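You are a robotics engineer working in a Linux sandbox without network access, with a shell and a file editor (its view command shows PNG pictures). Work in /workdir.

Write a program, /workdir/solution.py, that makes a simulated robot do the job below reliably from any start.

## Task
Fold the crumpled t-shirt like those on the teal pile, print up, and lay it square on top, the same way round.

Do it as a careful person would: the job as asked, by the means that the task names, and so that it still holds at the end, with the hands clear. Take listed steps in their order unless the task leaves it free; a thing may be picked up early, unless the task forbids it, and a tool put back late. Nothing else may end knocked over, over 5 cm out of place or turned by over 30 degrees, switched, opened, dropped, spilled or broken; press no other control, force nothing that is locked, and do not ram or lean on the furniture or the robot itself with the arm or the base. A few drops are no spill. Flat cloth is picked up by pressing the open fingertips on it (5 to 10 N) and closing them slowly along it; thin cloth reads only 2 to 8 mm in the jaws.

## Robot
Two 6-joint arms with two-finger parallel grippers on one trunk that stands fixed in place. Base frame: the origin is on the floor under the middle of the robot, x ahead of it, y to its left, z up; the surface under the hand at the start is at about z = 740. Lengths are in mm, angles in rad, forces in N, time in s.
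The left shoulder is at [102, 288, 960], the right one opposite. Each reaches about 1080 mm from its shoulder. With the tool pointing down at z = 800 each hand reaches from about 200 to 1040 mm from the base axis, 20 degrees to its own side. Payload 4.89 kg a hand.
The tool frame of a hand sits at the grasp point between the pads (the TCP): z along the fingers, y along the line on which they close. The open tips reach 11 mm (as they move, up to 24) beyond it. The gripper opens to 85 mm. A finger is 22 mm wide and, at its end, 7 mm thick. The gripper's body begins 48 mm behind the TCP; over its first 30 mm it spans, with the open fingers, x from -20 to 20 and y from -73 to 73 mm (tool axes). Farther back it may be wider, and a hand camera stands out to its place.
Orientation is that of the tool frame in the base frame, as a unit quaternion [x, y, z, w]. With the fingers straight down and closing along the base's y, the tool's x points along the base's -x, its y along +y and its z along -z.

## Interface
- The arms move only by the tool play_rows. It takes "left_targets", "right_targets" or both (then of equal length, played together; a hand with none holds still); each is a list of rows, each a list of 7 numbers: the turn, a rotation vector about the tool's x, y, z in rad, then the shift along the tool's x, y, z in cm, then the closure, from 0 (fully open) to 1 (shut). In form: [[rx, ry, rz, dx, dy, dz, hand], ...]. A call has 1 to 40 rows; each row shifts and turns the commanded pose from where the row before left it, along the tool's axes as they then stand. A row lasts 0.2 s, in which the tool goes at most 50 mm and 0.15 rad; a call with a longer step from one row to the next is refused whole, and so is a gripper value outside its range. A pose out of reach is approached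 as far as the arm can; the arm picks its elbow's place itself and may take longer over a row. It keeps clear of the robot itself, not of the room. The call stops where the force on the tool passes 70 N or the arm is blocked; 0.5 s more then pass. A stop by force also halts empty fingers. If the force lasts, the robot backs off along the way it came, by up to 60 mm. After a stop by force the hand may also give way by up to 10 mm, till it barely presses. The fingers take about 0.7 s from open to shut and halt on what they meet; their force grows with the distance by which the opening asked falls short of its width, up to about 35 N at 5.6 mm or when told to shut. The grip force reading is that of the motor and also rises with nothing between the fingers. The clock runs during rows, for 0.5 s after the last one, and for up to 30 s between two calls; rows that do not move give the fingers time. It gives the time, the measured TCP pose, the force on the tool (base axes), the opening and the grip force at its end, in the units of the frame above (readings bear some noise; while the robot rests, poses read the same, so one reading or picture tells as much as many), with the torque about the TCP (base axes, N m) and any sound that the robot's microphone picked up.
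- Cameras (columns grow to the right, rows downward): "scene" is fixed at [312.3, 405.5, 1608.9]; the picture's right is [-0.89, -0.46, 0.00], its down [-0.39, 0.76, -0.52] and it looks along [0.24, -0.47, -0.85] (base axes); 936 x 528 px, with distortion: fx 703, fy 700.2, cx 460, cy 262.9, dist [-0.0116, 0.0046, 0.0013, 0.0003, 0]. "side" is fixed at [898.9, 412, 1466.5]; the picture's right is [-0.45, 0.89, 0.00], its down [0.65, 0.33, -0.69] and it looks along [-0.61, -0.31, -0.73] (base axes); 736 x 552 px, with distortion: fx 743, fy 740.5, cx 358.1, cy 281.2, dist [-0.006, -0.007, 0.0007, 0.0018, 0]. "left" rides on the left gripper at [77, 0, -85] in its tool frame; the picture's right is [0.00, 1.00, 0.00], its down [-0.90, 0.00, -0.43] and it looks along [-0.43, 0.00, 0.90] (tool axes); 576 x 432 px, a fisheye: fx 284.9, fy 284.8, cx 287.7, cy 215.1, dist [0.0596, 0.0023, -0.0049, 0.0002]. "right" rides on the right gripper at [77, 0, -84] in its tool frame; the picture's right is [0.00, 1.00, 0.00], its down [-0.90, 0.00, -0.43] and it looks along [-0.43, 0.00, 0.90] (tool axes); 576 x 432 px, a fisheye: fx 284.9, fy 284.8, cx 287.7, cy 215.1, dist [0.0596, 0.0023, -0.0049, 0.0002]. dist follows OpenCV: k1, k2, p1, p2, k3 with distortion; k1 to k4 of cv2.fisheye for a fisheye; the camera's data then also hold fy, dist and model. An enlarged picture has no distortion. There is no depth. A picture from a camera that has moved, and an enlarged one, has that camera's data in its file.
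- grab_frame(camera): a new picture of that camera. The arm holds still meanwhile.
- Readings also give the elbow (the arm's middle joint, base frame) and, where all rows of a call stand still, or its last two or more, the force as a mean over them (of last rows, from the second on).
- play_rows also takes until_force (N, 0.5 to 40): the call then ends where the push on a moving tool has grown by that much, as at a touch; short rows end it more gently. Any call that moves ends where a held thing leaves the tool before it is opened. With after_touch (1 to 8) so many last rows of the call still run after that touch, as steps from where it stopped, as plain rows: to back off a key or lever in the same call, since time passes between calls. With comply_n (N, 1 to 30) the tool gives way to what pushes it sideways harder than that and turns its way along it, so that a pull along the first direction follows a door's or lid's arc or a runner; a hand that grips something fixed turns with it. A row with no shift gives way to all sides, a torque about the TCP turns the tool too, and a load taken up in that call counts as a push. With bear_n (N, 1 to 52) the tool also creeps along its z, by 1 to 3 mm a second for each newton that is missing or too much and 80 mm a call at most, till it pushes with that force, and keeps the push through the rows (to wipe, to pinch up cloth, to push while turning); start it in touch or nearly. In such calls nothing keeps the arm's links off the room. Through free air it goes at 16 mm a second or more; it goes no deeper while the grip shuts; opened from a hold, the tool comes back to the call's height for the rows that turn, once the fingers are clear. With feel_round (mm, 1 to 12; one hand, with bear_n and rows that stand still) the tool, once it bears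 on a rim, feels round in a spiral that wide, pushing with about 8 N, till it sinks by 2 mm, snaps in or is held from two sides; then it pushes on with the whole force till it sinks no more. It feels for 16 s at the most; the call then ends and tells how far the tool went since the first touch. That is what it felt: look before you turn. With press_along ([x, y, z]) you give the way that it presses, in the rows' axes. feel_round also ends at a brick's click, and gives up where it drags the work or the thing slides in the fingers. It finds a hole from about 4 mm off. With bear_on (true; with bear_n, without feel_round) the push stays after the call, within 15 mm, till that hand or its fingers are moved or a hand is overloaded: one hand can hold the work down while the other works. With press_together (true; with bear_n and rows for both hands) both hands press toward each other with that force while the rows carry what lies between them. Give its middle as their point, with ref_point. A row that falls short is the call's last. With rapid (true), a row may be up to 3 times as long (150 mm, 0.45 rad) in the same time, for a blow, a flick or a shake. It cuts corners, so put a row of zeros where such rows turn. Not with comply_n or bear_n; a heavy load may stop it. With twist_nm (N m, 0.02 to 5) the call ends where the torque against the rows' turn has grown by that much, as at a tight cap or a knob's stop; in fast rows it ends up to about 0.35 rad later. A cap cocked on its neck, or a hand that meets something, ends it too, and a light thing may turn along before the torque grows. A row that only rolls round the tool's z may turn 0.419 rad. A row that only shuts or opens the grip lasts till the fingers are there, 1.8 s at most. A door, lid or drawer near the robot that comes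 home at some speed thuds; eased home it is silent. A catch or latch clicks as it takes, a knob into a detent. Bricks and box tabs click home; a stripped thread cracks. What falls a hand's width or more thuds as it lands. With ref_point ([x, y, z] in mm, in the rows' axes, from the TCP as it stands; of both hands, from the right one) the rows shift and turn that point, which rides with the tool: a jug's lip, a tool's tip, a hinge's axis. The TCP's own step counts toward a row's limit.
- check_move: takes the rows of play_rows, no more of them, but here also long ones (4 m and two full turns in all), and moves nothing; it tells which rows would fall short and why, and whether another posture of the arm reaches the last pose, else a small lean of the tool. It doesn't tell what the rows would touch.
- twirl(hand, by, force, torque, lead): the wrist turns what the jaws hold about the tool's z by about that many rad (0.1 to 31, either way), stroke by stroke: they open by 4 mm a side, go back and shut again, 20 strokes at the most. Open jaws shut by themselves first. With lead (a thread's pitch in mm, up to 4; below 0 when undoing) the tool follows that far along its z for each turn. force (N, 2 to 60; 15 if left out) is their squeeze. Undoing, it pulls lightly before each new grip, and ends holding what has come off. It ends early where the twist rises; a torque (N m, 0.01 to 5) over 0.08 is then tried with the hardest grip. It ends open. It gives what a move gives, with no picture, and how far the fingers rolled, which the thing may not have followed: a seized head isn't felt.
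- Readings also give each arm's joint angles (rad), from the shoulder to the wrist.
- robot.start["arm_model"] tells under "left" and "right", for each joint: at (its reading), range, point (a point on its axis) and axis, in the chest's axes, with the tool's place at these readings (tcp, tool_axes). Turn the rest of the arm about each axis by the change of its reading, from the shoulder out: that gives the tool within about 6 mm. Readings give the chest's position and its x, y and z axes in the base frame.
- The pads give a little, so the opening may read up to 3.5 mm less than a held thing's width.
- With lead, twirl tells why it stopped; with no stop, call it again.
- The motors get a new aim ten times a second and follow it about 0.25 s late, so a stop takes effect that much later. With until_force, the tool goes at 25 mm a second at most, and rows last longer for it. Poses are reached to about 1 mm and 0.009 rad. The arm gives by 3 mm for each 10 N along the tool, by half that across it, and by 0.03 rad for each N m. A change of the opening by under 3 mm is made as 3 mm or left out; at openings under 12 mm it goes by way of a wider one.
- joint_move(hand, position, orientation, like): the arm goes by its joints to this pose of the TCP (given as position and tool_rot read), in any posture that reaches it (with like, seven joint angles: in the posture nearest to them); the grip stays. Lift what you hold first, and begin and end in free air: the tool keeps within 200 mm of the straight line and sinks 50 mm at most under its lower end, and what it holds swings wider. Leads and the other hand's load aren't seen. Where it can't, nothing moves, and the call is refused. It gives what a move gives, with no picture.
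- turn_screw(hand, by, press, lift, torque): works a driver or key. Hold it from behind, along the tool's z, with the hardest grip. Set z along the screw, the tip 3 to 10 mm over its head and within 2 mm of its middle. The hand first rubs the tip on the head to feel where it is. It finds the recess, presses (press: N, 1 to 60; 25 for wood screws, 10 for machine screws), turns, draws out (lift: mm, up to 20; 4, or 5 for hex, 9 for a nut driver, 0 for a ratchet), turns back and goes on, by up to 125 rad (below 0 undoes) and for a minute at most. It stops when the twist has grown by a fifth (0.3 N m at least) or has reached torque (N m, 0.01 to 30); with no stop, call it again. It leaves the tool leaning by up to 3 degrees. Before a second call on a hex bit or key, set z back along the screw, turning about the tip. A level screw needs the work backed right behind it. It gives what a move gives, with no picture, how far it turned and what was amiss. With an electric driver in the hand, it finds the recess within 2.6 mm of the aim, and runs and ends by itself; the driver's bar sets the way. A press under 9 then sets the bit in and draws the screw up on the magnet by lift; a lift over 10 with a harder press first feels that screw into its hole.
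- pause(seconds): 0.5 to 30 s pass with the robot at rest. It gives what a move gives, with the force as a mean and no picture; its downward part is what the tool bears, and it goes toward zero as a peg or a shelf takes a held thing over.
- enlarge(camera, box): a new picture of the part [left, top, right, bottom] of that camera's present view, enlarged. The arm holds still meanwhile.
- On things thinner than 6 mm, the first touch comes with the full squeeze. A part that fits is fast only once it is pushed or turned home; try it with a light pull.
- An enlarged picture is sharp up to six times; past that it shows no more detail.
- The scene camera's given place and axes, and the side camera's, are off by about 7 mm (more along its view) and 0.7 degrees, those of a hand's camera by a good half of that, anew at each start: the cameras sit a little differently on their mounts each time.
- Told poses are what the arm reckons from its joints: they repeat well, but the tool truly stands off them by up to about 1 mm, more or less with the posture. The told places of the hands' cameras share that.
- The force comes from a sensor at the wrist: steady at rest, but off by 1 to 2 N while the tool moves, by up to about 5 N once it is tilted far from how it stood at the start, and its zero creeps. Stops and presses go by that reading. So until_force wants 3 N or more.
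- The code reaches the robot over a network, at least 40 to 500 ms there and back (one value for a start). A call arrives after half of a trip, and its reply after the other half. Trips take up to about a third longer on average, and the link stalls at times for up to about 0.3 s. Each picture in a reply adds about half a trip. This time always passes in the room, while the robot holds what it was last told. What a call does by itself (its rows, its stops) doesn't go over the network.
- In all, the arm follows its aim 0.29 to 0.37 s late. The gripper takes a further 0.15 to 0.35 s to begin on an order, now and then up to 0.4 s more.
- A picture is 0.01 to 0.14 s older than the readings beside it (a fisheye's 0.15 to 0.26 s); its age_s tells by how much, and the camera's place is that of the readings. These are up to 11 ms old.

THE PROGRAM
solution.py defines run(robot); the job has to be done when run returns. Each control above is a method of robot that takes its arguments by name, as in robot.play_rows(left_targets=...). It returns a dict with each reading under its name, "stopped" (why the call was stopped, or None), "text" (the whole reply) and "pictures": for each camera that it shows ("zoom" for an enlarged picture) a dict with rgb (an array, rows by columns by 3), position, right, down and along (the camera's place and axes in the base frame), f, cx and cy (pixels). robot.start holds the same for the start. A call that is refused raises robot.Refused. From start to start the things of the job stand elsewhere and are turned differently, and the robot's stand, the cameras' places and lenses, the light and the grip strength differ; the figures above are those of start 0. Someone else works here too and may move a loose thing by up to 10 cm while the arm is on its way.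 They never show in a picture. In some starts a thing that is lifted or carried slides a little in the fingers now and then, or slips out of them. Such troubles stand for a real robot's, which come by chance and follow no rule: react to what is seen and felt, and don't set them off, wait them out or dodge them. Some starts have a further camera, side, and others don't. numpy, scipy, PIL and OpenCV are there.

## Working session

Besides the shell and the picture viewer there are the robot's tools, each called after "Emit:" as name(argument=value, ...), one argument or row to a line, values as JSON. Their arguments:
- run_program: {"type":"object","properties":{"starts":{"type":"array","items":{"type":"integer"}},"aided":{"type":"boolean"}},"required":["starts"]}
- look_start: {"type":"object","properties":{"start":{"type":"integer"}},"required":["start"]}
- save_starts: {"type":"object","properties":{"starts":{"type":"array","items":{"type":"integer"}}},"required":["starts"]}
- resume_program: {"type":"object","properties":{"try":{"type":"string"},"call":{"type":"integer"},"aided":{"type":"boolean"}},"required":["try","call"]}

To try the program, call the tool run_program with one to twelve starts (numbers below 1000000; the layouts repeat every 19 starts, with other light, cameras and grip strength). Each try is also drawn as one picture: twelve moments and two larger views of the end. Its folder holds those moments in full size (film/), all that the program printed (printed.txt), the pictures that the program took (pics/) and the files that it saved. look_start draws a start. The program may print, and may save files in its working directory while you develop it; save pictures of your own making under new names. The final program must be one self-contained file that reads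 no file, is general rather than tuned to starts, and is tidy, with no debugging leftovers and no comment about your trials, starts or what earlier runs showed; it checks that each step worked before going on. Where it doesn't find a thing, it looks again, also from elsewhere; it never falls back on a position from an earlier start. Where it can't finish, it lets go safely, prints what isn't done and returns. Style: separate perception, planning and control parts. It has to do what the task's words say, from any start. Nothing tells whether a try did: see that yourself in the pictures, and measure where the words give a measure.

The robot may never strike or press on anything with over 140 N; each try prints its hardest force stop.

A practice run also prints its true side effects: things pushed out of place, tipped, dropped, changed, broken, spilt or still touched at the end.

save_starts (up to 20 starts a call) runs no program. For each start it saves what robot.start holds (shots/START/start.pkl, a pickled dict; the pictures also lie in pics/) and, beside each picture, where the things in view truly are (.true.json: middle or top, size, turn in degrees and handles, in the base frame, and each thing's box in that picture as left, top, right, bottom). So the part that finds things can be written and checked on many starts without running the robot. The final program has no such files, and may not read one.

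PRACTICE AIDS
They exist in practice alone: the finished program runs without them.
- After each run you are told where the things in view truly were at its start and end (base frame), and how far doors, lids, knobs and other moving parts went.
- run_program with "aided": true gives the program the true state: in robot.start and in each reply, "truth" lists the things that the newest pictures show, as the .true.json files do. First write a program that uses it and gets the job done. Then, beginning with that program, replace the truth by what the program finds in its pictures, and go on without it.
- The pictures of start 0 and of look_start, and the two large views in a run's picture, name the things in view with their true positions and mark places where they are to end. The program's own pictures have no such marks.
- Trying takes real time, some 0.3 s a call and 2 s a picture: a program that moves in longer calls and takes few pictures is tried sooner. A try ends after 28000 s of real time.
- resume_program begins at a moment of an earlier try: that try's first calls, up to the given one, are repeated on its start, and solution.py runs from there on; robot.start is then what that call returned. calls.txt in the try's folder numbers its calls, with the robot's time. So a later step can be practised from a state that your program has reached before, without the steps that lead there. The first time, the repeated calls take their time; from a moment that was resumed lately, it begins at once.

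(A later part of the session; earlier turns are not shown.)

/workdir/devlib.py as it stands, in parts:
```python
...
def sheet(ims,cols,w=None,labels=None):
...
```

```bash
cd /workdir; for d in runs/003_start*; do echo $d $(stat -c '%y' $d/solution.py | cut -c12-19) $(stat -c '%y' $d/printed.txt| cut -c12-19) $(stat -c '%y' $d/film.png| cut -c12-19); done; cut -c1-260 runs/003_start2/printed.txt | head -24; ls runs/003_start2/pics | grep png; python3 -c "
from devlib import *
fs=sorted(glob.glob('runs/003_start2/pics/*.png'))[4:]
cv2.imwrite('v/a.png',sheet([cv2.imread(f) for f in fs],3,520,[os.path.basename(f) for f in fs]))
print([cv2.imread(f).shape for f in fs])
"; cat runs/003_start2/pics/*zoom.json
```

```text
runs/003_start0 04:19:47 04:19:54 00:00:00
runs/003_start1 04:20:00 04:21:54 00:00:00
runs/003_start2 04:20:00 04:25:40 00:00:00
runs/003_start3 04:19:50 04:19:59 00:00:00
runs/003_start4 04:19:59 04:20:04 00:00:00
runs/003_start5 04:19:49 04:19:59 00:00:00
#1 look real 1 clk 1.7 stop None l [425.0, 486.0, 1381.0] F[0.3, 0.6, 0.0] gap 85.2 gf 0.1 r [425.0, -115.0, 1382.0] F[1.1, 0.5, 0.0] gap 85.2 gf 0.0
#2 pic left open 0.13 own [[457, 255, 742], [586, 203, 741], [483, 127, 743], [529, 276, 741]] neck [718.0, 149.0, 749.0]
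#3 pic right open 0.13 own [[457, 255, 742], [586, 203, 741], [483, 127, 743], [529, 276, 741]] neck [718.0, 149.0, 749.0]
#4 zoom right (np.float64(354.29291671280515), np.float64(99.06683310582082), np.float64(454.29291671280515), np.float64(175.06683310582082))
#5 zoom right (np.float64(111.8480129878983), np.float64(32.985132780977565), np.float64(291.8480129878983), np.float64(172.98513278097755))
#6 over real 9 clk 7.1 stop None l [536.0, 265.0, 993.0] F[0.9, -0.2, 0.9] gap 60.5 gf 0.1 r [424.0, -115.0, 1382.0] F[0.4, 0.0, 0.8] gap 85.2 gf 0.1
#7 down real 20 clk 9.3 stop None l [539.0, 266.0, 769.0] F[0.6, -3.8, 17.9] gap 62.5 gf 6.7 r [424.0, -116.0, 1382.0] F[0.4, 0.3, 0.8] gap 85.2 gf 0.0
#8 pinch real 75 clk 15.0 stop None l [537.0, 267.0, 778.0] F[1.1, -2.6, 8.2] gap 8.8 gf 36.9 r [424.0, -115.0, 1382.0] F[0.5, -0.4, 0.1] gap 85.2 gf 0.1
#9 lift real 125 clk 20.3 stop None l [562.0, 171.0, 1718.0] F[-6.4, -4.4, -3.0] gap 8.0 gf 32.8 r [440.0, -223.0, 1297.0] F[3.1, 0.3, 2.3] gap 85.2 gf 0.0
#10 pic right open 0.08 own [[644, 216, 1456], [584, 91, 1435], [628, 60, 1349], [604, 172, 1671]] neck [674.0, 209.0, 1512.0]
#11 shake real 165 clk 26.0 stop None l [560.0, 176.0, 1719.0] F[-6.3, -4.4, -3.0] gap 7.5 gf 31.3 r [440.0, -224.0, 1297.0] F[2.7, 0.6, 1.6] gap 85.2 gf 0.1
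#13 pic right open 0.08 own [[638, 221, 1452], [567, 97, 1433], [616, 56, 1345], [603, 172, 1672]] neck [661.0, 202.0, 1503.0]
hang 375.0
#14 lay real 238 clk 35.0 stop None l [560.0, 708.0, 892.0] F[-1.8, -0.1, 0.7] gap 7.2 gf 29.7 r [403.0, -24.0, 1332.0] F[0.2, 0.1, 0.7] gap 85.2 gf 0.0
#15 pic right open 0.22 own [[589, 482, 742], [478, 433, 745], [624, 312, 754], [570, 703, 810]] neck [612.0, 510.0, 750.0]
#16 zoom right (np.float64(248.69250826524393), np.float64(46.76918558313713), np.float64(488.69250826524393), np.float64(226.76918558313713))
#17 over real 270 clk 38.8 stop None l [560.0, 707.0, 892.0] F[-0.6, -0.8, -1.0] gap 7.2 gf 29.7 r [574.0, 273.0, 1050.0] F[0.9, 0.3, 0.1] gap 50.5 gf 0.0
     ['right hand out of reach, approached as far as the arm can: row 5 (row 5: joint 3 at its end (1 is at the shoulder); short by 8.0 mm and 0.0 rad)']
#18 down real 287 clk 41.0 stop None l [560.0, 707.0, 892.0] F[0.0, -0.7, -0.1] gap 7.2 gf 29.7 r [602.0, 321.0, 851.0] F[0.8, 0.7, 0.2] gap 50.5 gf 0.0
     ['right hand out of reach, approached as far as the arm can: row 6 (row 6: joint 3 at its end (1 is at the shoulder); short by 30.0 mm and 0.017 rad)']
#19 pinch real 317 clk 45.6 stop None l [560.0, 707.0, 892.0] F[0.0, -0.8, 0.1] gap 7.2 gf 29.9 r [602.0, 321.0, 826.0] F[0.7, 0.3, 0.6] gap 0.0 gf 31.2
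#20 up real 329 clk 47.2 stop None l [560.0, 707.0, 892.0] F[-0.5, 0.1, 0.7] gap 85.2 gf 0.1 r [601.0, 319.0, 875.0] F[1.1, 0.4, 0.1] gap 0.0 gf 31.3
     ['right hand out of reach, approached as far as the arm can: row 2 (row 2: joint 3 at its end (1 is at the shoulder); short by 31.0 mm and 0.0 rad)']
#21 lift real 337 clk 49.8 stop None l [544.0, 729.0, 942.0] F[-0.5, -0.3, 0.0] gap 85.2 gf 0.1 r [599.0, 318.0, 894.0] F[0.0, 0.4, 0.5] gap 0.0 gf 31.3
000_left.png
000_right.png
000_scene.png
000_side.png
002_left.png
003_right.png
004_zoom.png
005_zoom.png
013_right.png
017_right.png
020_right.png
021_zoom.png
029_left.png
[(432, 576, 3), (432, 576, 3), (576, 576, 3), (576, 576, 3), (432, 576, 3), (432, 576, 3), (432, 576, 3), (576, 576, 3), (432, 576, 3)]
{"position": [331.6, -115.5, 1448.9], "right": [-0.0012, 1.0, 0.0001], "down": [0.7992, 0.001, 0.601], "along": [0.601, 0.0008, -0.7992], "f": 1303.6, "cx": -310.0, "cy": 690.8, "age_s": 0.18}{"position": [331.6, -115.5, 1448.9], "right": [-0.0012, 1.0, 0.0001], "down": [0.7992, 0.001, 0.601], "along": [0.601, 0.0008, -0.7992], "f": 708.0, "cx": 566.6, "cy": 635.4, "age_s": 0.192}{"position": [310.0, -25.3, 1398.8], "right": [0.0003, 1.0, 0.0002], "down": [0.8007, -0.0004, 0.5992], "along": [0.5992, -0.0, -0.8007], "f": 533.2, "cx": 82.7, "cy": 484.2, "age_s": 0.18}
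```

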